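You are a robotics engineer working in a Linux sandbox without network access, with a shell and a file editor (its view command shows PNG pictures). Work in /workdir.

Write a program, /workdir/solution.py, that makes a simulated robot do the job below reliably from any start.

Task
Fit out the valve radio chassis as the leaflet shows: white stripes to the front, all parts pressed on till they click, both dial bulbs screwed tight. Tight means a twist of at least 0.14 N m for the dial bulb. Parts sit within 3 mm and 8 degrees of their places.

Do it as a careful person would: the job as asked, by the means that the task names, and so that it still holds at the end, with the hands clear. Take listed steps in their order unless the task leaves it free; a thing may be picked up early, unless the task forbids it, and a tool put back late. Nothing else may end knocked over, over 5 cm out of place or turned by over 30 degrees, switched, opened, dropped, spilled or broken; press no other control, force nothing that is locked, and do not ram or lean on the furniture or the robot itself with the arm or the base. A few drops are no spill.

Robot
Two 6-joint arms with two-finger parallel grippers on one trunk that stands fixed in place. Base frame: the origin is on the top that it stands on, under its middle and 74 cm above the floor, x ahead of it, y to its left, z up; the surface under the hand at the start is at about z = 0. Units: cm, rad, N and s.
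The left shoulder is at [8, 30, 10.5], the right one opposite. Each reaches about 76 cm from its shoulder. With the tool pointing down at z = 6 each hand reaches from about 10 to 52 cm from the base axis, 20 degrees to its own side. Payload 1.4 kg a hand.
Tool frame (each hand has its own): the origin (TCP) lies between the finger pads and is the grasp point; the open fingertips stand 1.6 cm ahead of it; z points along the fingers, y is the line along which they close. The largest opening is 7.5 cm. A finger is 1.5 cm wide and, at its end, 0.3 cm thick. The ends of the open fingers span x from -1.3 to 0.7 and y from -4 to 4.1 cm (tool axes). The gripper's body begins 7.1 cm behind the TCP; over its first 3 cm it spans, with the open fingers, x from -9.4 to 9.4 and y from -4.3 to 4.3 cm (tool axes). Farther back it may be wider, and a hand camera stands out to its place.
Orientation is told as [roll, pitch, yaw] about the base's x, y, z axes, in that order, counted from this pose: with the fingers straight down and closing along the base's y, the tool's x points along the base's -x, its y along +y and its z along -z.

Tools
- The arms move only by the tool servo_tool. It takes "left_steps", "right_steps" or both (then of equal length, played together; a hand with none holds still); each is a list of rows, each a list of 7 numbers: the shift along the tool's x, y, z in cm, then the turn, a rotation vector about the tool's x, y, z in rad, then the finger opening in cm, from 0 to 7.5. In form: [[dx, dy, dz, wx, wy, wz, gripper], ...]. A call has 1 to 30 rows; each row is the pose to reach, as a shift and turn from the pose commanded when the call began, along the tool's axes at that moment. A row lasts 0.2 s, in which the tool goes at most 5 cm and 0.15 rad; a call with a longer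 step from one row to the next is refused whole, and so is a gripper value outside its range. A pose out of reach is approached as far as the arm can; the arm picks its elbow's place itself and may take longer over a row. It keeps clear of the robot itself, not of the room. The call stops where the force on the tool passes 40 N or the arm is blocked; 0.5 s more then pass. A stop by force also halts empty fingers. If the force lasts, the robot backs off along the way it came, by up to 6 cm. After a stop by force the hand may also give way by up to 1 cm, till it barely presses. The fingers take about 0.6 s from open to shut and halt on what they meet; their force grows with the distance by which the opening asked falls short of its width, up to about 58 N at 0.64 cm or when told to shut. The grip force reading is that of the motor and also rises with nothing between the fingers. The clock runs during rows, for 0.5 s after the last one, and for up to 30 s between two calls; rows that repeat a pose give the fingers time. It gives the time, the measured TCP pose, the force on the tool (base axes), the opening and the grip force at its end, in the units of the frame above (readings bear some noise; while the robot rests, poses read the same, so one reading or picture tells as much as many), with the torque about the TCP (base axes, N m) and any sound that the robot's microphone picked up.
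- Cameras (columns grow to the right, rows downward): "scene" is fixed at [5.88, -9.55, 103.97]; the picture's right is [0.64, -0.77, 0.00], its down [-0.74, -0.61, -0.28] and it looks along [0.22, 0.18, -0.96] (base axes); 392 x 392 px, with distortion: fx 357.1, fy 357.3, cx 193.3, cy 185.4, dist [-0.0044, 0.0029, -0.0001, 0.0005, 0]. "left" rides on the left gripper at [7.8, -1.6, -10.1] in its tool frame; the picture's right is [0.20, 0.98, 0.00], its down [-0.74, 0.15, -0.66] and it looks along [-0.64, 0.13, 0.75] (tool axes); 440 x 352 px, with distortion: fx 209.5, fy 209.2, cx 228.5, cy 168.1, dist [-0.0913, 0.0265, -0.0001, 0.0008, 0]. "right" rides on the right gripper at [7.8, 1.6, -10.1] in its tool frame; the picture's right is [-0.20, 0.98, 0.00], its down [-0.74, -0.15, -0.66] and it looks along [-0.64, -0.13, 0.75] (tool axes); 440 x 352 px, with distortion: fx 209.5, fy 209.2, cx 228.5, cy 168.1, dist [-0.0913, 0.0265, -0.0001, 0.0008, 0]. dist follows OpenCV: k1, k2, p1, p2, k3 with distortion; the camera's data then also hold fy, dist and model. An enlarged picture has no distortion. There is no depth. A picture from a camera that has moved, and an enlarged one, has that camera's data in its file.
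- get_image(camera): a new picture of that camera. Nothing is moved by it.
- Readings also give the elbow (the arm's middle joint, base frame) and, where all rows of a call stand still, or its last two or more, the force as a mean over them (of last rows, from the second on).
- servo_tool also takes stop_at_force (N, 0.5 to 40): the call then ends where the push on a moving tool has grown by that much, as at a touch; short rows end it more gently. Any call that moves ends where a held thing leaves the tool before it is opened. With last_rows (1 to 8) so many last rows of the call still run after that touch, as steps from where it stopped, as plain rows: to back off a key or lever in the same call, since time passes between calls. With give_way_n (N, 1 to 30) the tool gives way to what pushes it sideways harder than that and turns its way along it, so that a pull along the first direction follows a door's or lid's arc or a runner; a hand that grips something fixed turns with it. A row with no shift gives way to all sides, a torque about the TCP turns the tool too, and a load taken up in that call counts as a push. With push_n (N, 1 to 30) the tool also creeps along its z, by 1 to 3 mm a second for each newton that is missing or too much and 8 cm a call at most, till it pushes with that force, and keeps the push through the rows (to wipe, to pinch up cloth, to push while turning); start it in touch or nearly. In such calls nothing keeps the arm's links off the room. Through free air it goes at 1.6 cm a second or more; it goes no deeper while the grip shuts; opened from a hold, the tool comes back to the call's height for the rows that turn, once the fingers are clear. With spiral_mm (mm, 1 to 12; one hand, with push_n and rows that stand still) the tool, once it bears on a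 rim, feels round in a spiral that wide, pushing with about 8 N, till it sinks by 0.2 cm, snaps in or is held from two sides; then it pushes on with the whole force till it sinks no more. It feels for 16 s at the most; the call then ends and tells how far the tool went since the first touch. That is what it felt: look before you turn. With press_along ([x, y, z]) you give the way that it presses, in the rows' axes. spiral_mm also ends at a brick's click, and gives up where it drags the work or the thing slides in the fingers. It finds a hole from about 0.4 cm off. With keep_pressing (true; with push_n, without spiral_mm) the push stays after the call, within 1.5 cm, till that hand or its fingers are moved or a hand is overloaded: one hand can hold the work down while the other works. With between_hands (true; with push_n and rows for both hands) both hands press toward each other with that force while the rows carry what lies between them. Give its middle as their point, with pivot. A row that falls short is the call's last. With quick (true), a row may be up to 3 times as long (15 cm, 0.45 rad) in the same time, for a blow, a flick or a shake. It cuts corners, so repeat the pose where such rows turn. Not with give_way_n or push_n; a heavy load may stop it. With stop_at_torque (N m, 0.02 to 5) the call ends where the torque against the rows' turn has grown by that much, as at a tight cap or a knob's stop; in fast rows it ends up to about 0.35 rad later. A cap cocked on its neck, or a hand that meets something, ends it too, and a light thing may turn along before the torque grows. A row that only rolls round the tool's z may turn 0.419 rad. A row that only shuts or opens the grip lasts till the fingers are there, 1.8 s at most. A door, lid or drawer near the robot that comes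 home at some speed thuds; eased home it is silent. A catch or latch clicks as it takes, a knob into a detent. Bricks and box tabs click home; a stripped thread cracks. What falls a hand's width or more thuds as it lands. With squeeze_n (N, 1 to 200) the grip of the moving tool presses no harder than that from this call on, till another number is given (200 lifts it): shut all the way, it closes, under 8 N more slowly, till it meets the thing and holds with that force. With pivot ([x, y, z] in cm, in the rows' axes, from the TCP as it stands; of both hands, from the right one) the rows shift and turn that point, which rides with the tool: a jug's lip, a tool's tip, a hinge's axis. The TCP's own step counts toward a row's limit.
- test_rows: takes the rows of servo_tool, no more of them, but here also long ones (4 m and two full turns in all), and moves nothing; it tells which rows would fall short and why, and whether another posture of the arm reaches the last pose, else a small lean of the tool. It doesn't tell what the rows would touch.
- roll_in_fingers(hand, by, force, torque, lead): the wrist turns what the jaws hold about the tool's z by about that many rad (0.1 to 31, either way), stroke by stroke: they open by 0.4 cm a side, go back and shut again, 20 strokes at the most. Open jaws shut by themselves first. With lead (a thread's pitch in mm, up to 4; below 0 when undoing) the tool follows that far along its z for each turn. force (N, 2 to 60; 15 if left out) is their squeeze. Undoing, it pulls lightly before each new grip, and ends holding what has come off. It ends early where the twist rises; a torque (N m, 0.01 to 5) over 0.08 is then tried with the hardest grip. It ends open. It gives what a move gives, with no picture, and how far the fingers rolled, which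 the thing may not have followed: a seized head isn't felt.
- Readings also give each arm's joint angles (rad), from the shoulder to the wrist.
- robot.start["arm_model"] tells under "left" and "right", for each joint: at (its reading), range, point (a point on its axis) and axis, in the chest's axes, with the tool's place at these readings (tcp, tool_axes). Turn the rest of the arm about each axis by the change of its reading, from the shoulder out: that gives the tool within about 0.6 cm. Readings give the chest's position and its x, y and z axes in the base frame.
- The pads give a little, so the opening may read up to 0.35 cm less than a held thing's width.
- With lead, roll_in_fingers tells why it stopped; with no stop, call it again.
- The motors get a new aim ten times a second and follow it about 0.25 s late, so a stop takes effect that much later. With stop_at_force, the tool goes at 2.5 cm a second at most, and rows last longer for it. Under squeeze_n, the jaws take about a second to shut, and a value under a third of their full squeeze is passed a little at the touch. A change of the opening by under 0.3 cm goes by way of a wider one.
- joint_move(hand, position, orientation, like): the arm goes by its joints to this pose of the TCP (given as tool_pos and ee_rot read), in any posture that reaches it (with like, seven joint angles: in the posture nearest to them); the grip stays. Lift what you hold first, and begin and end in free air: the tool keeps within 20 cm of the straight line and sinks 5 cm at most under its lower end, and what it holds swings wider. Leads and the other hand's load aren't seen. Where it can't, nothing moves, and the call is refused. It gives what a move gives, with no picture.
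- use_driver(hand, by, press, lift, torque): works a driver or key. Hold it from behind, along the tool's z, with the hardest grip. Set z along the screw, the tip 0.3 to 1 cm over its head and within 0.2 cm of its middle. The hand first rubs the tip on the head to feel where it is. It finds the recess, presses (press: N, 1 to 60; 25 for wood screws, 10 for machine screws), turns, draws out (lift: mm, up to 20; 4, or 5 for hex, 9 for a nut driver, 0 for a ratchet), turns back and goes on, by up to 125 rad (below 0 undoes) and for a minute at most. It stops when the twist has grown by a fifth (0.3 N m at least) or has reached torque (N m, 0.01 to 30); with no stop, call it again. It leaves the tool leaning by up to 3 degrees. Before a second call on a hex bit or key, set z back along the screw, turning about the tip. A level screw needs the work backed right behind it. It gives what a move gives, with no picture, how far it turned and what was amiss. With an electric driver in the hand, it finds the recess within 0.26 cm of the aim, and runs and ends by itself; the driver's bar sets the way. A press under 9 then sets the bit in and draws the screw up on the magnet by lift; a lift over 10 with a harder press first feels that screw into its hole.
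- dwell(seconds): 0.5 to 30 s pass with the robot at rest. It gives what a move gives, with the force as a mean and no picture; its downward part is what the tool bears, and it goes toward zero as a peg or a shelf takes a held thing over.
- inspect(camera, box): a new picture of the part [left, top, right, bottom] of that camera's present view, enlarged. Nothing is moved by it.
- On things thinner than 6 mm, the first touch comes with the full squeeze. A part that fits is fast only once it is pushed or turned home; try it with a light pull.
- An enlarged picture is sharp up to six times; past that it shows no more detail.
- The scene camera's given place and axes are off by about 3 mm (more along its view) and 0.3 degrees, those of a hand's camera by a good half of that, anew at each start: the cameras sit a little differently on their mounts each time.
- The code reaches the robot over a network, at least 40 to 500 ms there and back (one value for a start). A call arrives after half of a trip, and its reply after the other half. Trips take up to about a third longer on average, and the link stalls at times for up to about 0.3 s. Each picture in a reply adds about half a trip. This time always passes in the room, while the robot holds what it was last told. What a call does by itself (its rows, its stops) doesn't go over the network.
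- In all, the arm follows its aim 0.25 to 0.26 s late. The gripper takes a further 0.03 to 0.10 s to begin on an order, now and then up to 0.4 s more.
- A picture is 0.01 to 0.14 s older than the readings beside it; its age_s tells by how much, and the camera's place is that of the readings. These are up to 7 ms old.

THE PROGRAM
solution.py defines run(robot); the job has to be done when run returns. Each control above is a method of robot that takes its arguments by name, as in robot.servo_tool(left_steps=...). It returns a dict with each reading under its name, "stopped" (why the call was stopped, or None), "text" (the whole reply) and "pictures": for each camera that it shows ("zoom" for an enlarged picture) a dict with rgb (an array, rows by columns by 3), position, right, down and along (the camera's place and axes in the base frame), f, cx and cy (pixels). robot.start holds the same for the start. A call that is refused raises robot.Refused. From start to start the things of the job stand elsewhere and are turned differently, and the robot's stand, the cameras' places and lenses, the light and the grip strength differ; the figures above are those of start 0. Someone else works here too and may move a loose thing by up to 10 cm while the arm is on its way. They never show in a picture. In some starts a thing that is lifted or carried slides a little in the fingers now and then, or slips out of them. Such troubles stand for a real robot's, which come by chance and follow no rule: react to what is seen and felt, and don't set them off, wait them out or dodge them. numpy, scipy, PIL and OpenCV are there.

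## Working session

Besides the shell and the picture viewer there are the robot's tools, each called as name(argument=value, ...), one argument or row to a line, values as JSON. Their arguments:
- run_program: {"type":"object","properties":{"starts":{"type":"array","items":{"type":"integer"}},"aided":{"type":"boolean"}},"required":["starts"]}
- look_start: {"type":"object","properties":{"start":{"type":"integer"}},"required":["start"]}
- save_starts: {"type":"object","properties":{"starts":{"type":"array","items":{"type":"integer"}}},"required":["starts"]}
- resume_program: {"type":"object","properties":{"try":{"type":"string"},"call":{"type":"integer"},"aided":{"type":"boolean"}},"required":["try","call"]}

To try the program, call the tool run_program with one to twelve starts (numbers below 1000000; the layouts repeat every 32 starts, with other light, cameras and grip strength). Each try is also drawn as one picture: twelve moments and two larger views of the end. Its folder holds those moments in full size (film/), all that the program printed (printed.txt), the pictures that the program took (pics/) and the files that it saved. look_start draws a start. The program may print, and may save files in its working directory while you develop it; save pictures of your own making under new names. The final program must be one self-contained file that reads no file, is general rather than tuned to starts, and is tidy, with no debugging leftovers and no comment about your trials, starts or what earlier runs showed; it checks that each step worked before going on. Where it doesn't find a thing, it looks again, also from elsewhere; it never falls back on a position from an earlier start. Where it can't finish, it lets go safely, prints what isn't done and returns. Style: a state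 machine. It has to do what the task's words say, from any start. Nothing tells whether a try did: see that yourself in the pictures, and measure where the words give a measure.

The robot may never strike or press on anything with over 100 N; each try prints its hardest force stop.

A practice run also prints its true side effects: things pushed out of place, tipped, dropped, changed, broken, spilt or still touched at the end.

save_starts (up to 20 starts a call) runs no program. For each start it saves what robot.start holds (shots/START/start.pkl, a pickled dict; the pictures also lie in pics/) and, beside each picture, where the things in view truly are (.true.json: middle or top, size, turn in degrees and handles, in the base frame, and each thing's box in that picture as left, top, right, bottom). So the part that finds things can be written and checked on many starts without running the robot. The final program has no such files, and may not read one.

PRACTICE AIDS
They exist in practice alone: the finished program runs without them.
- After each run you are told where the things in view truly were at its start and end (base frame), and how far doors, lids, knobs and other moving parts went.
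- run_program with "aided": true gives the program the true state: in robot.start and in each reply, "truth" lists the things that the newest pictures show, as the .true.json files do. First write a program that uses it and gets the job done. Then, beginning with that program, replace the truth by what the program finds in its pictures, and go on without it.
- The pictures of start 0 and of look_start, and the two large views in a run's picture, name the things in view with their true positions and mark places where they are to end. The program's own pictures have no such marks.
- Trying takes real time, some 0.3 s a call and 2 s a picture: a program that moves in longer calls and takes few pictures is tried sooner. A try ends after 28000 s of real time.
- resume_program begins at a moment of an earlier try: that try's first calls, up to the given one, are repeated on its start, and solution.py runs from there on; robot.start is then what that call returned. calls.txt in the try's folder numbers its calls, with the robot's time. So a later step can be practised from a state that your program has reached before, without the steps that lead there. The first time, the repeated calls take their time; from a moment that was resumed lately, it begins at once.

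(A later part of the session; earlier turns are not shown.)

```bash
cd /workdir && cat src/a_geom.py src/d_arm.py
```

```text
from enum import Enum
from functools import lru_cache

import numpy as np
import cv2
from scipy.sparse.csgraph import dijkstra
from scipy.spatial import ConvexHull
from scipy.spatial.transform import Rotation

EX, EY, EZ = np.eye(3)
TOOL_DOWN = np.diag([-1.0, 1.0, -1.0])


def unit(v):
    return v / np.maximum(np.linalg.norm(v, axis=-1, keepdims=True), 1e-12)


def wrap(a):
    return (a + np.pi) % (2 * np.pi) - np.pi


def rot(v):
    return Rotation.from_rotvec(np.array(v, float)).as_matrix()


def rotvec(R):
    return Rotation.from_matrix(R).as_rotvec()


def rot_z(a):
    return rot(np.multiply.outer(a, EZ))


def rot_y(a):
    return rot(np.multiply.outer(a, EY))


def circle(count):
    return rot_z(np.arange(count) * 2 * np.pi / count)[:, :, 0]


def grid(x0, x1, y0, y1, step, z=0.0):
    x, y = np.meshgrid(np.arange(x0, x1 + 1e-6, step), np.arange(y0, y1 + 1e-6, step))
    return np.c_[x.ravel(), y.ravel(), np.full(x.size, z)]


def pose(R=np.eye(3), p=(0, 0, 0)):
    R, p = np.asarray(R, float), np.asarray(p, float)
    T = np.zeros(np.broadcast_shapes(R.shape[:-2], p.shape[:-1]) + (4, 4))
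    T[..., :3, :3], T[..., :3, 3], T[..., 3, 3] = R, p, 1
    return T


def inv(T):
    R = np.swapaxes(T[..., :3, :3], -1, -2)
    return pose(R, -(R @ T[..., :3, 3:])[..., 0])


def apply(T, points):
    """Moves points by a pose; many poses give a row of points for each."""
    if T.ndim > 2:
        return np.atleast_2d(points) @ np.swapaxes(T[..., :3, :3], -1, -2) + T[..., None, :3, 3]
    return np.asarray(points, float) @ T[:3, :3].T + T[:3, 3]


def shifted(T, d):
    return pose(T[..., :3, :3], T[..., :3, 3] + d)


def blend(A, B, s):
    s = np.asarray(s, float)[..., None]
    return pose(rot(s * rotvec(B[:3, :3] @ A[:3, :3].T)) @ A[:3, :3], A[:3, 3] + s * (B[:3, 3] - A[:3, 3]))


def apart(A, B):
    """Distance and angle between two poses."""
    return np.linalg.norm(A[:3, 3] - B[:3, 3]), np.linalg.norm(rotvec(A[:3, :3] @ B[:3, :3].T))


# ---------------------------------------------------------------- arm kinematics
# Joints are counted alike for both arms: swing, shoulder, elbow, wrist pitch, wrist yaw, roll.
SHOULDER_OUT, SHOULDER_Z, UPPER_ARM, FOREARM, FOREARM_BEND = 2.0, 10.5, 26.4, 25.224, 0.2402
WRIST_LINK, HAND_LENGTH, HAND_OFFSET = 7.406, 16.625, 4.40
JOINT_LOW = np.array([-2.58, -1.536, 0.035, -1.536, -1.536, -2.059])
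JOINT_HIGH = np.array([2.58, 2.059, 3.054, 1.536, 1.536, 2.059])
ARM_BASE = {"left": np.array([6.0, 30.0, 0.0]), "right": np.array([6.0, -30.0, 0.0])}


def joints_from_reading(side, angles):
    s = -1.0 if side == "left" else 1.0
    return np.array([s * angles[0], angles[1], angles[3], angles[4], s * (angles[5] - np.pi / 2), s * angles[6]])


def arm_chain(side, q):
    """Tool pose, and a point and the axis of every joint, for joint angles of any leading shape."""
    q = np.asarray(q, float)
    c, s = np.cos(q[..., :1]), np.sin(q[..., :1])
    out, across = c * EX + s * EY, c * EY - s * EX

    def in_plane(a):
        return np.sin(a) * out + np.cos(a) * EZ

    pitch = np.cumsum(q[..., 1:4], axis=-1)
    shoulder = ARM_BASE[side] + SHOULDER_OUT * out + SHOULDER_Z * EZ
    elbow = shoulder + UPPER_ARM * in_plane(pitch[..., :1])
    wrist = elbow + FOREARM * in_plane(pitch[..., 1:2] - FOREARM_BEND)
    ahead, under = in_plane(pitch[..., 2:]), in_plane(pitch[..., 2:] + np.pi / 2)
    centre = wrist + WRIST_LINK * ahead
    z = np.cos(q[..., 4:5]) * ahead + np.sin(q[..., 4:5]) * np.cross(under, ahead)
    x = np.cos(q[..., 5:]) * under + np.sin(q[..., 5:]) * np.cross(z, under)
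    T = pose(np.stack([x, np.cross(z, x), z], -1), centre + HAND_LENGTH * z + HAND_OFFSET * x)
    zero = np.zeros_like(out)
    return (T, np.stack([zero + ARM_BASE[side], shoulder, elbow, wrist, centre, centre], -2),
            np.stack([zero + EZ, across, across, across, under, z], -2))


def forward(side, q):
    return arm_chain(side, q)[0]


def inverse(side, T):
    """Joint angles for tool poses, and how far the arm is from stretched or folded (below 0: out of reach)."""
    x, z = T[..., :3, 0], T[..., :3, 2]
    centre = T[..., :3, 3] - HAND_LENGTH * z - HAND_OFFSET * x - ARM_BASE[side]
    swing = np.arctan2(centre[..., 1], centre[..., 0])
    c, s = np.cos(swing)[..., None], np.sin(swing)[..., None]
    out, across = c * EX + s * EY, c * EY - s * EX
    pitch = np.arctan2((z * out).sum(-1), z[..., 2]) % (2 * np.pi)
    yaw = -np.arcsin(np.clip((z * across).sum(-1), -1, 1))
    under = np.cos(pitch)[..., None] * out - np.sin(pitch)[..., None] * EZ
    roll = np.arctan2((x * np.cross(z, under)).sum(-1), (x * under).sum(-1))
    radius = np.hypot(centre[..., 0], centre[..., 1])
    r = radius - SHOULDER_OUT - WRIST_LINK * np.sin(pitch)
    h = centre[..., 2] - SHOULDER_Z - WRIST_LINK * np.cos(pitch)
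    cosine = (r * r + h * h - UPPER_ARM ** 2 - FOREARM ** 2) / (2 * UPPER_ARM * FOREARM)
    bend = np.arccos(np.clip(cosine, -1, 1))
    shoulder = np.arctan2(r, h) - np.arctan2(FOREARM * np.sin(bend), UPPER_ARM + FOREARM * np.cos(bend))
    elbow = bend + FOREARM_BEND
    q = np.stack([swing, shoulder, elbow, pitch - shoulder - elbow, yaw, roll], -1)
    return q, np.minimum(bend - 0.25, (radius - 5.0) / 20)


def jacobian(side, q, point=None):
    """Shift (cm) of a point on the tool and turn (rad) of the tool, in base axes, for each joint."""
    T, points, axes = arm_chain(side, q)
    point = T[:3, 3] if point is None else point
    return np.vstack([np.cross(axes, point - points).T, axes.T])


def pose_from_reading(side, reply):
    R = Rotation.from_euler("xyz", reply[side + "_ee_rot"]).as_matrix() @ TOOL_DOWN
    return pose(R, reply[side + "_tool_pos"])


# ---------------------------------------------------------------- keeping clear of things
class Room:
    """Boxes and cylinders over the table, to be kept clear of."""

    def __init__(self, bulk):
        self.poses = np.array([T for T, _, _ in bulk], np.float32)
        self.halves = np.array([half for _, half, _ in bulk], np.float32)
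        self.round = np.array([is_round for _, _, is_round in bulk])
        self.extent = (np.abs(self.poses[:, :3, :3]) @ self.halves[:, :, None])[:, :, 0]

    def clearance(self, balls, most=3.0):
        """For balls (x, y, z, radius) of any leading shape: the room around each, up to so much."""
        flat = balls.reshape(-1, 4).astype(np.float32).T.copy()
        gaps = np.minimum(flat[2] - flat[3], most)
        reach = flat[3] + most
        low, high = flat[:3] - reach, flat[:3] + reach
        starts, ends = self.poses[:, :3, 3] - self.extent, self.poses[:, :3, 3] + self.extent
        for k in np.flatnonzero((starts < high.max(1, initial=-999)).all(1) & (ends > low.min(1, initial=999)).all(1)):
            near = np.flatnonzero(((starts[k, :, None] < high) & (ends[k, :, None] > low)).all(0))
            out = np.abs(self.poses[k, :3, :3].T @ (flat[:3, near] - self.poses[k, :3, 3:]))
            if self.round[k]:
                out = np.array([np.hypot(out[0], out[1]), out[2]]) - self.halves[k, 1:, None]
            else:
                out -= self.halves[k, :, None]
            distance = np.linalg.norm(np.maximum(out, 0), axis=0) + np.minimum(out.max(0), 0)
            gaps[near] = np.minimum(gaps[near], distance - flat[3, near])
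        return gaps.reshape(balls.shape[:-1])


def finger_balls():
    """One finger as balls; y counts outwards from its inner face."""
    balls = []
    for z, radius, count in ((1.42, 0.2, 3), (0.75, 0.32, 3), (-0.15, 0.48, 3), (-1.25, 0.68, 3), (-2.6, 0.95, 3)):
        for x in np.linspace(0.6 - 0.8 * radius, z - 2.15 + 1.2 * radius, count):
            balls.append((x, radius, z, radius))
    return np.array(balls + [(x, 1.35, z, 1.4) for x, z in ((-0.6, -4.6), (-2.8, -4.6), (-5.0, -4.9), (-0.6, -6.4), (-8.0, -7.0))])


FINGER_BALLS = finger_balls()
TIP_BALLS = 18
BODY_BALLS = np.array([(x, y, -8.3, 1.6) for x in (-0.8, -4.4, -7.9) for y in (-2.9, 0, 2.9)]
                      + [(-4.4, 0, -11.5, 3.4), (-7.6, 0, -10.3, 2.1), (-4.4, 0, -16.6, 4.3)])
CAMERA_BALLS = np.array([(8.4, 1.7, -10.7, 2.2), (5.2, 1.1, -11.2, 1.3), (2.2, 0.6, -11.4, 1.3)])
GUARDED_BALLS = np.array([(x, side * y, z, r) for side in (1, -1) for x, y, z, r in (
    (0, 3.9, 1.4, 0.05), (-0.6, 5.1, -4.6, 1.1), (-5, 5.1, -4.9, 0.85), (-8, 5.1, -7, 1.1), (-0.8, 2.9, -8.3, 1.15), (-7.9, 2.9, -8.3, 1.0))]
    + [(-4.4, 0, -11.5, 2.5), (-4.4, 0, -16.6, 2.4), (8.4, 1.7, -10.7, 0.9), (4, 0.9, -11.3, 0.65)])
CAMERA_MOUNT = {"left": pose(rot((-0.599, -0.488, 1.303)), (7.758, -1.606, -9.998)),
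                "right": pose(rot((-0.515, -0.633, 1.690)), (7.762, 1.607, -10.069))}
FIELD = np.linspace(-1.4, 1.4, 57)
NO_LOAD = np.zeros((0, 4))


def fingers_at(opening):
    finger = FINGER_BALLS + np.multiply.outer(np.divide(opening, 2), [0, 1, 0, 0])[..., None, :]
    return np.stack([finger, finger * (1, -1, 1, 1)], -2).reshape(finger.shape[:-2] + (2 * len(FINGER_BALLS), 4))


def moved_balls(T, balls):
    centres = apply(T, balls[..., :3])
    return np.concatenate([centres, np.broadcast_to(balls[..., 3:], centres.shape[:-1] + (1,))], -1)


def from_line(points, start, end):
    """Distances of rows of points from the lines between two points."""
    start, span = start[..., None, :], (end - start)[..., None, :]
    share = np.clip(((points - start) * span).sum(-1) / (span * span).sum(-1), 0, 1)
    return np.linalg.norm(points - start - share[..., None] * span, axis=-1)


def guard_gap(side, q):
    """About how far the hand is from where the robot itself stops it short of its trunk, the arm's base or the upper arm."""
    T, points, axes = arm_chain(side, q)
    base, shoulder, elbow, wrist, centre = (points[..., k, :] for k in range(5))
    hand = apply(T, GUARDED_BALLS[:, :3] * (1, -1 if side == "left" else 1, 1))
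    hand = np.concatenate([hand, np.stack([centre - 4.0 * axes[..., 4, :], wrist], -2)], -2)
    back = 0.73 * np.cross(unit(elbow - shoulder), axes[..., 1, :])
    out = np.maximum(np.abs(hand - ARM_BASE[side] - 0.85 * EX) - (1.05, 8.45, 4.65), 0)
    gaps = [from_line(hand, 0 * EZ, 6.2 * EZ) - 4.9, from_line(hand, base, base + 10 * EZ) - 5.25,
            np.linalg.norm(out, axis=-1) - 2.7, from_line(hand, shoulder + back, elbow + back) - 5.7]
    return (np.min(gaps, 0) - np.r_[GUARDED_BALLS[:, 3], 3.5, 4.45]).min(-1)


def dense(path, step=0.03):
    """A path of joint angles with no joint going farther than so much from point to point."""
    path = np.asarray(path)
    counts = np.maximum(np.ceil(np.abs(np.diff(path[:, :6], axis=0)).max(1) / step), 1).astype(int)
    return np.vstack([a + (b - a) * np.arange(n)[:, None] / n for a, b, n in zip(path, path[1:], counts)] + [path[-1]])


def gripper_solids(opening):
    """What the gripper hides from its own camera, with a little to spare."""
    corners = np.array([(0.75, -0.12, 1.75), (-0.7, -0.12, 1.75), (0.75, 0.5, 1.75), (-0.7, 0.5, 1.75),
                        (0.85, -0.05, -5.6), (0.85, 3.0, -5.6), (-7.9, -0.05, -5.6), (-7.9, 3.0, -5.6)])
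    fingers = [hull_planes((corners + (0, opening / 2, 0)) * (1, side, 1)) for side in (1, -1)]
    return Solids(fingers + [box_planes((-9.6, -6.5, -16), (1.0, 6.5, -5.5))])


# ---------------------------------------------------------------- one arm
STIFFNESS = np.array([80.0, 80.0, 80.0, 10.0, 10.0, 10.0])
FRICTION = np.array([5.0, 10.0, 9.0, 8.0, 7.0, 8.0]) * 1e-3
JOINT_COSTS = np.array([1.0, 1.0, 0.8, 0.6, 0.6, 0.4])
# How far the hand may truly lie from its readings, in six groups of six: the joints' zeros, their sag under the
# hand's weight, their errors that change with their angles, the stand, the camera's mount, and the rest.
ERROR_SIZES = np.array([(0.015, 0.03, 0.04, 0.045, 0.035, 0.035), (0.001, 0.03, 0.04, 0.045, 0.02, 0.005),
                        (0.005, 0.05, 0.015, 0.01, 0.01, 0.003), (1.3, 0.8, 0.5, 0.01, 0.01, 0.02),
                        (0.12, 0.12, 0.15, 0.004, 0.004, 0.004), (0.045, 0.045, 0.045, 0.002, 0.002, 0.002)]).ravel()
JOINTS, STAND, MOUNT, REST = slice(0, 18), slice(18, 24), slice(24, 30), slice(30, 36)


class Mishap(Exception):
    """A move ended otherwise than it was meant to."""


class Arm:
    """Moves one arm, and learns from its camera where its hand truly is."""

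    def __init__(self, robot, side):
        self.robot, self.side = robot, side
        self.errors, self.doubt, self.snapped = np.zeros(36), np.diag(ERROR_SIZES ** 2), False
        self.parking = np.array([1.1 if side == "left" else -1.0, -0.5, 1.5, 1.0, 0, 0])
        self.read(robot.start)
        self.aim, self.aim_known = self.joints.copy(), False
        self.opening, self.last_look, self.troubles = 7.5, self.joints, []
        self.lens, self.gain = View(robot.start["pictures"][side]), np.ones(3, np.float32)
        self.fixed_balls = np.vstack([BODY_BALLS, CAMERA_BALLS * (1, -1 if side == "left" else 1, 1, 1)])
        self.field = self.free_field()
        q = np.random.default_rng(0).uniform((-2.3, -0.9, 0.3, 0.4, -0.9, -1.9), (2.3, 1.0, 2.7, 1.48, 0.9, 1.9), (14000, 6))
        T = forward(side, q)
        self.lookouts = q[(np.abs(T[:, 2, 3] - 24) < 9) & (T[:, 2, 2] < -0.6) & (T[:, 0, 3] > 0)]
        self.novelty = np.ones(len(self.lookouts))

    def read(self, reply):
        q = joints_from_reading(self.side, reply[self.side + "_joint angles"])
        weights = np.repeat([100.0, 1500.0], 3)
        gap = difference(pose_from_reading(self.side, reply), forward(self.side, q)) * weights
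        rows = np.vstack([jacobian(self.side, q) * weights[:, None], 2000 * np.eye(6)])
        self.joints = q + np.linalg.lstsq(rows, np.r_[gap, np.zeros(6)], rcond=None)[0]
        self.width = reply[self.side + "_gripper_width"]
        self.force = np.array(reply.get(self.side + "_mean force", reply[self.side + "_force"]))
        self.twist = reply[self.side + "_torque"][2]
        self.snapped |= any(line.startswith("heard") and ("snap" in line or "click" in line) for line in reply["text"].splitlines())
        return reply

    def parked(self):
        return np.abs(self.joints - self.parking).max() < 0.1

    # where the hand is
    def error_terms(self, q):
        T, points, axes = arm_chain(self.side, q)
        levers = T[..., None, :3, 3] - 12 * T[..., None, :3, 2] - 4 * T[..., None, :3, 0] - points
        return np.stack([np.ones_like(q), (levers[..., 0] * axes[..., 1] - levers[..., 1] * axes[..., 0]) / 30, np.cos(q) - 0.7], -2)

    def joint_errors(self, q):
        return (self.errors[JOINTS].reshape(3, 6) * self.error_terms(q)).sum(-2)

    def ends(self):
        base, stand, mount, rest = pose(p=ARM_BASE[self.side]), self.errors[STAND], self.errors[MOUNT], self.errors[REST]
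        return nudged(base, stand) @ inv(base), nudged(np.eye(4), mount + rest)

    def hand(self, q=None):
        q = self.joints if q is None else q
        before, after = self.ends()
        return before @ forward(self.side, q + self.joint_errors(q)) @ after

    def solve(self, T):
        """The readings at which the hand truly has these poses, and how far they are inside its reach."""
        before, after = self.ends()
        true, margin = inverse(self.side, inv(before) @ T @ inv(after))
        q = true - self.joint_errors(true - self.joint_errors(true))
        return q, np.minimum(margin, np.minimum(q - JOINT_LOW, JOINT_HIGH - q).min(-1))

    def sensitivity(self, point):
        """How the errors shift and turn the hand, told about a point in the room."""
        T, J = self.hand(), jacobian(self.side, self.joints, point)
        own = lever(point - T[:3, 3]) @ np.kron(np.eye(2), T[:3, :3])
        return np.hstack([J * term for term in self.error_terms(self.joints)] + [lever(point - ARM_BASE[self.side]), own, own])

    def uncertainty(self, point):
        G = self.sensitivity(point)
        return G @ self.doubt @ G.T

    def learn(self, fit, T, own=np.zeros((6, 6))):
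        """Takes in that a thing at T, give or take its own covariance, was seen as the fit tells. Gives its likeliest pose."""
        G = -self.sensitivity(T[:3, 3])
        before = G @ self.doubt @ G.T + own
        weight, step = np.linalg.inv(before), difference(fit.T, T)
        gain = self.doubt @ G.T @ weight
        self.errors = self.errors + gain @ step
        self.doubt = self.doubt - gain @ (before - np.linalg.inv(weight + fit.information)) @ gain.T
        return nudged(T, own @ weight @ step)

    def distrust(self, share):
        """Gives up a share of what was learnt."""
        self.doubt = self.doubt + share * (np.diag(ERROR_SIZES ** 2) - self.doubt)

    def forget_locals(self):
        kept = np.ones(36)
        kept[REST] = 0.9 * np.exp(-np.abs(self.joints - self.last_look).sum() / 0.5)
        fresh = (1 - kept ** 2) * ERROR_SIZES ** 2
        fresh[STAND] += np.array([0.015, 0.015, 0, 0, 0, 0.0003]) ** 2
        self.errors, self.doubt = self.errors * kept, self.doubt * np.outer(kept, kept) + np.diag(fresh)
        self.last_look = self.joints

    # pictures
    def look(self, points=None, size=None):
        """A picture, enlarged on some points with so much around them if they are given."""
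        self.forget_locals()
        if points is None:
            picture = self.robot.get_image(camera=self.side)["pictures"][self.side]
        else:
            pixels, depth = self.aimed(self.lens).project(np.atleast_2d(points))
            rim = size * self.lens.focal[0] / np.maximum(depth, 3.0)[:, None]
            low, high, whole = (pixels - rim).min(0), (pixels + rim).max(0), self.lens.size
            span = whole * np.clip(((high - low) / whole).max(), 0.17, 0.99)
            corner = np.clip((low + high - span) / 2, 0, whole - span - 1)
            picture = self.robot.inspect(camera=self.side, box=[int(v) for v in (*corner, *(corner + span))])["pictures"]["zoom"]
        return self.aimed(View(picture))

    def aimed(self, view):
        T = self.hand()
        view.camera, view.blockers, view.gain = T @ CAMERA_MOUNT[self.side], gripper_solids(self.width).at(T), self.gain
        return view

    def sight(self, q, spots, near):
        """How well the camera would show spots (point and normal) from each posture, from 0 to 1."""
        cameras, spots = (self.hand(q) @ CAMERA_MOUNT[self.side]).astype(np.float32), spots.astype(np.float32)
        rays = spots[:, :3] - cameras[:, None, :3, 3]
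        local, distance = rays @ cameras[:, :3, :3], np.linalg.norm(rays, axis=-1)
        cells = (local[..., :2] / np.maximum(local[..., 2:], 0.1) + FIELD[-1]) / (FIELD[1] - FIELD[0])
        cells = np.clip(cells + 0.5, 0, len(FIELD) - 1).astype(np.int16)
        facing = np.clip(-(rays * spots[:, 3:6]).sum(-1) / distance / 0.4 - 0.85, 0, 1)
        return self.field[cells[..., 1], cells[..., 0]] * np.minimum(near / distance, 1) ** 2 * facing

    def free_field(self):
        """The directions in which the camera sees past the open fingers."""
        view = self.aimed(self.lens)
        points = apply(view.camera, 30 * np.stack(np.broadcast_arrays(FIELD, FIELD[:, None], 1.0), -1).reshape(-1, 3))
        free = view.shows(points, 10).reshape(len(FIELD), -1).astype(np.uint8)
        return np.clip((cv2.distanceTransform(free, cv2.DIST_L2, 3) - 1) / 3.5, 0, 1) ** 0.7

    # room taken up
    def balls(self, q, opening, load=NO_LOAD, T=None):
        """The hand, what it holds and the arm as balls; the fingertips come first."""
        T = self.hand(q) if T is None else T
        _, points, axes = arm_chain(self.side, q)
        links = [points[..., 4, :] - 4.0 * axes[..., 4, :], points[..., 3, :]]
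        links += [points[..., 3, :] + s * (points[..., 2, :] - points[..., 3, :]) for s in (0.25, 0.5, 0.75, 1.0)]
        links = np.stack(links, -2)
        links = np.concatenate([links, np.full(links.shape[:-1] + (1,), 5.0)], -1)
        return np.concatenate([moved_balls(T, fingers_at(opening)), moved_balls(T, np.vstack([self.fixed_balls, load])), links], -2)

    def clearance(self, room, q, opening, load=NO_LOAD, T=None):
        """The room around each ball, and last that which the robot's own guard may still grant."""
        balls = self.balls(q, opening, load, T)
        gaps = room.clearance(balls)
        if len(load):
            points, held = arm_chain(self.side, q)[1], slice(-6 - len(load), -6)
            for a, b, radius in ((0, 1, 4.6), (1, 2, 3.7)):
                distance = from_line(balls[..., held, :3], points[..., a, :], points[..., b, :])
                gaps[..., held] = np.minimum(gaps[..., held], distance - load[:, 3] - radius)
        return np.concatenate([gaps, guard_gap(self.side, q)[..., None] + 0.4], -1)

    def allowed(self, q):
        """Whether the robot's own guard lets the arm have these joint angles. Where that is in doubt, the robot is asked."""
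        if guard_gap(self.side, q) > 1.0:
            return True
        way = [self.aim] + [np.r_[end[0], -0.6, 1.6, 1.3, end[4:]] for end in (self.aim, q)] + [q]
        aims = np.vstack([np.linspace(a, b, 11)[1:] for a, b in zip(way, way[1:])])
        return "30 (row" not in self.robot.test_rows(**self.rows(aims))["text"]

    def shyness(self, q):
        """A cost for postures like those in which something has gone wrong."""
        return sum(2.5 * np.exp(-(((q - other) * JOINT_COSTS) ** 2).sum(-1) / 0.04) for other in self.troubles)

    def bulk(self, q):
        """This arm as something for the other one to keep clear of."""
        points = arm_chain(self.side, q)[1]
        upper = [np.r_[points[1] + s * (points[2] - points[1]), 5.0] for s in (0, 0.25, 0.5, 0.75)]
        balls = np.vstack([self.balls(q, 7.5)[2 * len(FINGER_BALLS) - 8:], upper, np.r_[self.hand(q)[:3, 3], 4.0]])
        return [post_at(x, y, r + 2, z - r - 2, z + r + 2) for x, y, z, r in balls] + [post_at(*points[0, :2], 7.0, 0, 12)]

    # moving
    def rows(self, aims):
        steps = inv(forward(self.side, self.aim)) @ forward(self.side, aims)
        turns = rotvec(steps[:, :3, :3])
        for before, turn in zip(turns, turns[1:]):
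            if before @ turn < -4:
                turn -= 2 * np.pi * unit(turn)
        return {self.side + "_steps": np.c_[steps[:, :3, 3], turns, np.full(len(steps), self.opening)].tolist()}

    def play(self, aims, opening=None, **options):
        """Sends joint aims as rows."""
        self.opening = self.opening if opening is None else float(np.clip(opening, 0, 7.5))
        aims = np.clip(np.atleast_2d(aims), JOINT_LOW + 0.002, JOINT_HIGH - 0.002)
        for first in range(0, len(aims), 30):
            reply = self.read(self.robot.servo_tool(**self.rows(aims[first:first + 30]), **options))
            self.aim = aims[first:first + 30][-1]
            if reply["stopped"] or "out of reach" in reply["text"]:
                self.aim, self.aim_known = self.joints.copy(), False
                raise Mishap(reply["stopped"] or "the arm fell short")

    def follow(self, path, speed=1.0, opening=None, rest=0, **options):
        """Goes from the present aim through the joint aims of a path, starting and ending gently."""
        path = np.vstack([self.aim, np.clip(path, JOINT_LOW + 0.002, JOINT_HIGH - 0.002)])
        path = dense(np.c_[path, np.r_[np.ravel(speed)[0], np.broadcast_to(speed, len(path) - 1)]])
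        path, speed = path[:, :6], path[1:, 6]
        T = forward(self.side, path)
        shifts = np.linalg.norm(np.diff(T[:, :3, 3], axis=0), axis=1)
        turns = np.linalg.norm(rotvec(T[1:, :3, :3] @ np.swapaxes(T[:-1, :3, :3], 1, 2)), axis=1)
        lengths = np.max([shifts / 4.7, turns / 0.14, np.abs(np.diff(path, axis=0)).max(1) / 0.2], axis=0) / speed
        marks = np.r_[0, np.cumsum(lengths + 1e-9)]
        count = int(np.ceil(marks[-1] + min(marks[-1], 2.0)))
        pace = np.minimum(np.minimum(np.arange(1, count + 1), np.arange(count, 0, -1)) / 3, 1.0)
        pace = pace if marks[-1] <= pace.sum() else np.ones(count)
        times = np.cumsum(pace) / pace.sum() * marks[-1]
        aims = np.array([np.interp(times, marks, column) for column in path.T]).T
        self.play(np.vstack([aims] + [aims[-1]] * rest), opening, **options)

    def renew_aim(self):
        """In free air: makes the robot's aim and the one reckoned with here the same again."""
        q = np.clip(self.joints, JOINT_LOW + 0.03, JOINT_HIGH - 0.03)
        T = forward(self.side, q)
        angles = Rotation.from_matrix(T[:3, :3] @ TOOL_DOWN).as_euler("xyz")
        try:
            self.read(self.robot.joint_move(hand=self.side, position=T[:3, 3].tolist(), orientation=angles.tolist()))
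        except self.robot.Refused:
            return
        self.aim, self.aim_known = q, True

    def miss(self, q, point):
        """How far a point that rides with the hand, and the hand's turn, are from where they would be at q."""
        gap = jacobian(self.side, self.joints, point) @ (q - self.joints)
        return np.linalg.norm(gap[:3]), np.linalg.norm(gap[3:])

    def settle(self, T, point=None, within=0.1, tries=4):
        """Works off what friction leaves between the hand and a pose close by."""
        q = self.solve(T)[0]
        point = T[:3, 3] if point is None else point
        for _ in range(tries):
            shift, turn = self.miss(q, point)
            if shift < within and turn < 0.2 * within:
                return
            lead = np.clip(self.aim - self.joints - 0.3 * (q - self.joints), -3 * FRICTION, 3 * FRICTION)
            self.follow([q + np.where(np.abs(q - self.joints) > 2 * FRICTION, 0.8 * FRICTION * np.sign(q - self.joints), lead)], 0.6)

    def leading(self, path, pushes, point):
        """Aims that lead a path of readings by the joints' friction and by pushes downwards."""
        lead, aims = np.clip(self.aim - self.joints, -1.5 * FRICTION, 1.5 * FRICTION), []
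        for before, q, push in zip(path, path[1:], pushes):
            lead = lead + (FRICTION * np.sign(q - before) - lead) * np.clip(np.abs(q - before) / 0.002 - 0.3, 0, 0.6)
            aims.append(q + lead + self.give(q, point, push))
        return aims

    def glide(self, path, speed, push=0.0, point=None, rest=0):
        """Follows a path of readings closely, with a push downwards that grows along it."""
        self.follow(self.leading(path, push * np.linspace(0, 1, len(path))[1:] ** 2, point), speed, rest=rest)

    def trace(self, path, push, point):
        """Follows a path of readings closely, a row to each point, pushing downwards all the way."""
        self.play(self.leading(path, np.full(len(path), push), point))

    def give(self, q, point, push):
        """How far the soft joints give way when a point on the hand pushes down so hard."""
        return jacobian(self.side, q, point)[2] * -push / 100 / STIFFNESS

    def grip(self, opening, squeeze=200):
        self.play([self.aim] * 3, opening, squeeze_n=squeeze)
```

```bash
cd /workdir && cat src/e_paths.py src/g_plan.py
```

```text
# ---------------------------------------------------------------- ways through the room
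TRAVEL_GAP, TRAVEL_HEIGHT = 1.5, 6.0


def ladder(arm, q, pivot):
    """Joint angles that raise a point of the hand step by step, the hand leaning out as little as its wrist and body allow."""
    T = arm.hand(q)
    point = apply(T, pivot)
    out = np.array([np.cos(q[0]), np.sin(q[0]), 0])
    leans, shifts = (g.ravel() for g in np.meshgrid(np.arange(0, 1.3, 0.03), [0, 1.5, 4, 8, -1.5, -4, -8]))
    leaning = pose(rot(np.outer(leans, np.cross(out, EZ))), point + np.outer(shifts, out)) @ shifted(T, -point)
    rungs, guard = [q], guard_gap(arm.side, q)
    for height in np.arange(1.0, 25.0, 1.5):
        options, margins = arm.solve(shifted(leaning, height * EZ))
        good = np.flatnonzero((margins > 0.02) & (np.abs(options - rungs[-1]).max(1) < 0.6))
        if not len(good):
            break
        tight = np.maximum(min(guard + 0.1 * height - 0.3, 1.2) - guard_gap(arm.side, options[good]), 0)
        rungs.append(options[good[np.argmin((leans + 0.15 * np.abs(shifts))[good] + tight)]])
    return np.array(rungs)


def way_out(arm, room, q, opening):
    """The rungs that raise the hand from around a thing till it is clear, open or shut; and the least room on the way."""
    rungs = ladder(arm, q, np.zeros(3))
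    narrow, shut, wide = (arm.clearance(room, rungs, width).min(-1) for width in (opening, 0.0, 7.5))
    clear = np.minimum(np.minimum(shut, wide), 1.2)
    best = np.argmax(clear - 0.05 * np.arange(len(clear)))
    count = max(best + 1, 3)
    return rungs[:count], min(narrow[1:count].min(initial=9), clear[best] - 0.45)


def route(arm, room, goal, opening, load=NO_LOAD):
    """A clear path of joint angles from where the arm is to a goal, with a speed for each point; None if there is none."""
    def gaps(path):
        return arm.clearance(room, path, opening, load).min(-1)

    def lowest(path):
        balls = arm.balls(path, opening, load)
        return (balls[..., 2] - balls[..., 3]).min(-1)

    held = moved_balls(arm.hand(), load)
    pivot = load[np.argmin(held[:, 2]), :3] if len(load) else np.zeros(3)
    up, down = ladder(arm, arm.joints, pivot), ladder(arm, goal, pivot)
    rng = np.random.default_rng(0)
    for extra in (0, 60, 200):
        shares = rng.uniform(-0.1, 1.1, (extra + 12, 6))
        shares[:12] = np.repeat(np.linspace(0, 1, 4), 3)[:, None]
        vias = arm.joints + shares * (goal - arm.joints)
        vias[:, 1:4] = np.tile([(-0.3, 1.7, 0.9), (-0.5, 1.5, 1.2), (0.1, 1.2, 0.9)], (len(vias) // 3 + 1, 1))[:len(vias)]
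        vias[12:] = np.clip(vias[12:] + rng.normal(0, 0.35, (extra, 6)), JOINT_LOW + 0.1, JOINT_HIGH - 0.1)
        nodes = np.vstack([up, down, vias])
        room_at, height = gaps(nodes), lowest(nodes)
        lengths = np.linalg.norm((nodes[:, None] - nodes) * JOINT_COSTS, axis=2)
        tools = forward(arm.side, nodes)[:, :3, 3]
        short = (np.linalg.norm(tools[:, None] - tools, axis=2) < 6) & (lengths < 0.3)
        wanted = TRAVEL_GAP if extra < 200 else 0.5
        free = (room_at >= wanted) & (height >= TRAVEL_HEIGHT)
        needs = np.where(short, np.minimum(np.minimum.outer(room_at, room_at) - 0.1, wanted), wanted)
        usable = np.outer(free, free) | (short & (needs > 0))
        for first, count in ((0, len(up)), (len(up), len(down))):
            k = np.arange(first, first + count - 1)
            needs[k, k + 1] = needs[k + 1, k] = min(room_at[first] - 0.15, 0.15)
            usable[k, k + 1] = usable[k + 1, k] = True
        lengths = np.where(usable, lengths + 0.01 + 0.3 * lengths * np.exp(-np.minimum.outer(room_at, room_at)), 0)
        checked = set()
        for _ in range(80):
            cost, previous = dijkstra(lengths, indices=len(up), return_predecessors=True)
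            if np.isinf(cost[0]):
                break
            way = [0]
            while way[-1] != len(up):
                way.append(previous[way[-1]])
            for a, b in zip(way, way[1:]):
                if (a, b) not in checked:
                    between = dense(nodes[[a, b]])
                    if gaps(between).min() < needs[a, b] or (not short[a, b] and free[a] and lowest(between).min() < TRAVEL_HEIGHT - 1):
                        lengths[a, b] = lengths[b, a] = 0
                        break
                    checked.add((a, b))
            else:
                path = dense(nodes[way])[1:]
                return path, np.clip(gaps(path) / 2.5, 0.25, 1.0)
    return None


# ---------------------------------------------------------------- how to take a part to its seat
LEANS = np.radians([0, 10, 20, 30, 40, 44, 48, 55, 70, 90, 110, 130])
FINGER_PLAY, STOP_COST = 0.9, 1.5
SLACK = np.r_[np.full(TIP_BALLS, 0.12), np.full(2 * len(FINGER_BALLS) - TIP_BALLS, 0.25), np.full(len(BODY_BALLS) + 9, 0.6), 0.15]


class Grips:
    """Tool poses on a kind of part. The exact ones come first; the rough ones only serve to fetch it from where it lies."""

    def __init__(self, kind):
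        ways = [(lean, height, back) for lean in np.r_[LEANS, -LEANS[1:]] for height in kind.heights for back in kind.backs]
        count, period = len(kind.widths), len(kind.widths) // kind.turns
        way, azimuth = np.divmod(np.arange(len(ways) * count), count)
        lean, height, back = np.array(ways)[way].T
        exact = pose(rot_z(azimuth * 2 * np.pi / count) @ rot_y(-lean) @ TOOL_DOWN, np.outer(height, EZ)) @ pose(p=np.outer(-back, EZ))
        rough, widths, openings, costs = self.rough(kind)
        self.exact = np.arange(len(exact))
        self.tools = np.concatenate([exact, rough])
        self.pinches = np.r_[np.outer(height, EZ), rough[:, :3, 3]]
        self.widths = np.r_[kind.widths[azimuth], widths]
        self.openings = np.r_[kind.widths[azimuth] + FINGER_PLAY, openings]
        self.costs = np.r_[0.3 * (back - kind.backs[0]), costs]
        # Grips that the part's symmetry makes alike share a key.
        self.keys = np.r_[way * period + azimuth % period, len(ways) * period + np.arange(len(rough))]

    @staticmethod
    def rough(kind, count=9000):
        rng = np.random.default_rng(0)
        centres, across, widths = (np.array(column)[np.arange(count) % len(column)] for column in zip(*kind.pinches))
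        across = across * rng.choice([-1, 1], (count, 1))
        tilt, skew, cant, side = (rng.uniform(-1, 1, (4, count)) * [[1.0], [0.45], [0.15 if kind.turns == 2 else 0.4], [0.3]])
        back, play = rng.uniform(0.3, 1.35, count), rng.uniform(0.5, 2.0, count)
        upright = np.stack([np.cross(across, EX), across, np.tile(EX, (count, 1))], -1)
        R = upright @ rot(np.outer(cant, EX)) @ rot_z(skew) @ rot_y(tilt)
        tools = pose(R, centres) @ pose(p=np.c_[np.zeros(count), side, -back])
        own = Room(placed(kind.bulk, pose(p=20 * EZ)))
        gaps = own.clearance(moved_balls(shifted(tools, 20 * EZ), fingers_at(widths + play))).min(-1)
        costs = 0.6 + 1.5 * np.abs(skew) + 0.4 * back + np.exp(-np.maximum(gaps, 0) / 0.2)
        return (column[gaps > 0.12] for column in (tools, widths, widths + play, costs))


grips_on = lru_cache(None)(Grips)


class Holds:
    """All the ways in which the hands can hold a part at some places with some of its grips, each with its cost."""

    def __init__(self, kind, places, among, rise, rooms):
        grips = grips_on(kind)
        ups = places[:, 2, :3].astype(np.float32)
        sideways, upward = (ups @ grips.tools[among, :3, axis].T.astype(np.float32) for axis in (1, 2))
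        level = (np.abs(sideways) < 0.2) | (among >= len(grips.exact))
        pairs = np.argwhere(level & (upward < (-0.05 if len(places) == 1 else -0.55)))
        found = [np.zeros((0, 4))]
        for number, (arm, room) in enumerate(rooms.items()):
            for chunk in np.array_split(pairs, 1 + len(pairs) // 3000):
                place, grip = chunk[:, 0], among[chunk[:, 1]]
                tools = places[place] @ grips.tools[grip]
                near = inverse(arm.side, tools)[1] > -0.2
                place, grip, tools = place[near], grip[near], tools[near]
                q, margin = arm.solve(tools)
                margin = np.minimum(margin, arm.solve(shifted(tools, rise * EZ))[1])
                place, grip, tools, q, margin = (column[margin > 0.025] for column in (place, grip, tools, q, margin))
                gap = (arm.clearance(room, q, grips.openings[grip], T=tools) - SLACK).min(-1)
                cost = (grips.costs[grip] + 0.9 * np.arccos(np.minimum(-tools[:, 2, 2], 1)) + 2 * np.abs(tools[:, 2, 1])
                        + 0.3 * np.abs(q[:, 4]) + 0.08 * np.abs(q[:, 5]) + np.exp(-margin / 0.08) + np.exp(-np.maximum(gap, -1) / 0.25)
                        + arm.shyness(q))
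                found.append(np.c_[place, grip, np.full(len(q), number), cost][gap > -0.25])
        found = np.vstack(found)
        self.place, self.grip, self.arm = found[:, :3].T.astype(int)
        self.places, self.cost = places, found[:, 3]
        self.key, self.key_count = 2 * grips.keys[self.grip] + self.arm, 2 * grips.keys.max() + 2

    def least_by_key(self, costs):
        least = np.full(self.key_count, np.inf)
        np.minimum.at(least, self.key, costs)
        return least

    def least_by_place(self, costs):
        least = np.full(len(self.places), np.inf)
        np.minimum.at(least, self.place, costs)
        return least


def free_spots(part, bench, count=14):
    """Open places on the mat, handy for both arms if may be."""
    cells = bench.cells(2.5)
    cells = cells[(bench.level(cells) == 0) & (cells[:, 0] > -3)] * (1, 1, 0)
    size = max(part.kind.radius, (part.kind.top + part.kind.tail) / 2) + 1.5
    around = cells[:, None] + np.vstack([share * size * circle(12) for share in (0, 0.5, 1)]) + 1.2 * EZ
    cells = cells[Room(bench.bulk(part)).clearance(np.dstack([around, np.zeros(around.shape[:2])])).min(1) > 0.9]
    reach = np.array([np.linalg.norm(cells - base, axis=1) for base in ARM_BASE.values()])
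    costs, spots = np.abs(reach - 34).min(0) + 0.3 * np.clip(reach.max(0) - 45, 0, 15), []
    while len(spots) < count and np.isfinite(costs.min(initial=np.inf)):
        spots.append(cells[np.argmin(costs)])
        costs[np.linalg.norm(cells - spots[-1], axis=1) < 5.5] = np.inf
    return np.array(spots).reshape(-1, 3)


def resting_places(part, bench):
    """Poses in which the part can be put down, and for each the plank in whose holes it then sits, if any."""
    kind, spots = part.kind, free_spots(part, bench)[:, None]
    turns = pose(rot_z(np.arange(6) * np.pi / 3))[:6 if kind.turns == 1 else 1]
    places = list(shifted(kind.rests(True) @ turns, spots).reshape(-1, 4, 4)) if kind.stands else []
    if not part.upright():
        places += list(shifted(kind.rests(False), spots).reshape(-1, 4, 4))
    planks, room = [None] * len(places), Room(bench.bulk(part))
    for plank in (thing for thing in bench.furniture if thing.kind is kind.holes[0]):
        for T in plank.T @ pose(p=[(x, y, BOARD_TOP) for x, y in kind.holes[1]]):
            if room.clearance(moved_balls(shifted(T, 0.4 * EZ), np.c_[kind.radius * circle(8) + EZ, np.zeros(8)])).min() > 0.3:
                places, planks = places + list(T @ turns), planks + [plank] * len(turns)
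    return np.array(places).reshape(-1, 4, 4), planks


class Plan:
    """Ways to take a part to its seat, at once or by putting it down between grips; with no seat, out of the way."""

    def __init__(self, part, seat, bench, rooms):
        self.part, self.seat, self.bench, self.rooms, self.arms = part, seat, bench, rooms, list(rooms)
        kind = part.kind
        self.grips = grips_on(kind)
        among = self.grips.exact if part.upright() else np.arange(len(self.grips.tools))
        self.starts = Holds(kind, part.T[None], among, kind.lift, rooms)
        self.seats = Holds(kind, np.reshape([] if seat is None else seat, (-1, 4, 4)), self.grips.exact, kind.rise + 0.4, rooms)
        self.stops, self.planks, self.stop_costs = None, [], None
        self.direct = bool(kind.stripe is None or part.stripe_seen)
        self.finishing = self.seats.least_by_key(self.seats.cost)
        self.costs = self.starts.cost + (self.finishing[self.starts.key] if self.direct else np.inf)
        if len(self.costs) and self.costs.min() > 3.5:
            self.costs = np.minimum(self.costs, self.starts.cost + self.weigh_stops()[self.starts.key])
        self.cost = self.costs.min(initial=np.inf)

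    def weigh_stops(self):
        """For each way of holding: the least cost of going on by way of a stop."""
        kind, (places, self.planks) = self.part.kind, resting_places(self.part, self.bench)
        among = np.union1d(self.grips.exact, self.starts.grip[np.argsort(self.starts.cost)[:30]])
        stops = self.stops = Holds(kind, places, among, kind.lift, self.rooms)
        direct = (places[stops.place, 2, 2] > 0.7) | (kind.stripe is None)
        stopping = np.full(stops.key_count, np.inf)
        for _ in range(3):
            onward = np.minimum(np.where(direct, self.finishing[stops.key], np.inf), stopping[stops.key])
            value = stops.least_by_place(stops.cost + onward) if self.seat is not None else self.nuisance(places)
            self.stop_costs = stops.cost + STOP_COST + value[stops.place]
            stopping = stops.least_by_key(self.stop_costs)
        return stopping

    def nuisance(self, places):
        """How much the part would still be in the way at these places."""
        return 20 * np.exp(-np.linalg.norm(places[:, :2, 3] - self.part.T[:2, 3], axis=1) / 4) + 2 * (places[:, 2, 2] < 0.7)

    def picks(self):
        """The best ways to take hold of the part: arm and number of the grip."""
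        order = np.argsort(self.costs)[:40]
        return [(self.arms[self.starts.arm[k]], self.starts.grip[k]) for k in order if np.isfinite(self.costs[k])]

    def goals(self, arm, grip):
        """The best poses to take the part to in this grip; each with whether it is the seat, and with its plank."""
        key, offers = 2 * self.grips.keys[grip] + self.arms.index(arm), []
        for holds in [self.seats] * self.direct + [self.stops] * (self.stops is not None):
            seated = holds is self.seats
            costs = holds.cost if seated else self.stop_costs
            for k in np.flatnonzero((holds.key == key) & np.isfinite(costs)):
                T = holds.places[holds.place[k]] @ self.grips.tools[holds.grip[k]] @ inv(self.grips.tools[grip])
                shyness = arm.shyness(arm.solve(T @ self.grips.tools[grip])[0]) if arm.troubles else 0
                offers.append((costs[k] + shyness, T, seated, None if seated else self.planks[holds.place[k]]))
        return [offer[1:] for offer in sorted(offers, key=lambda offer: offer[0])[:12]]
```

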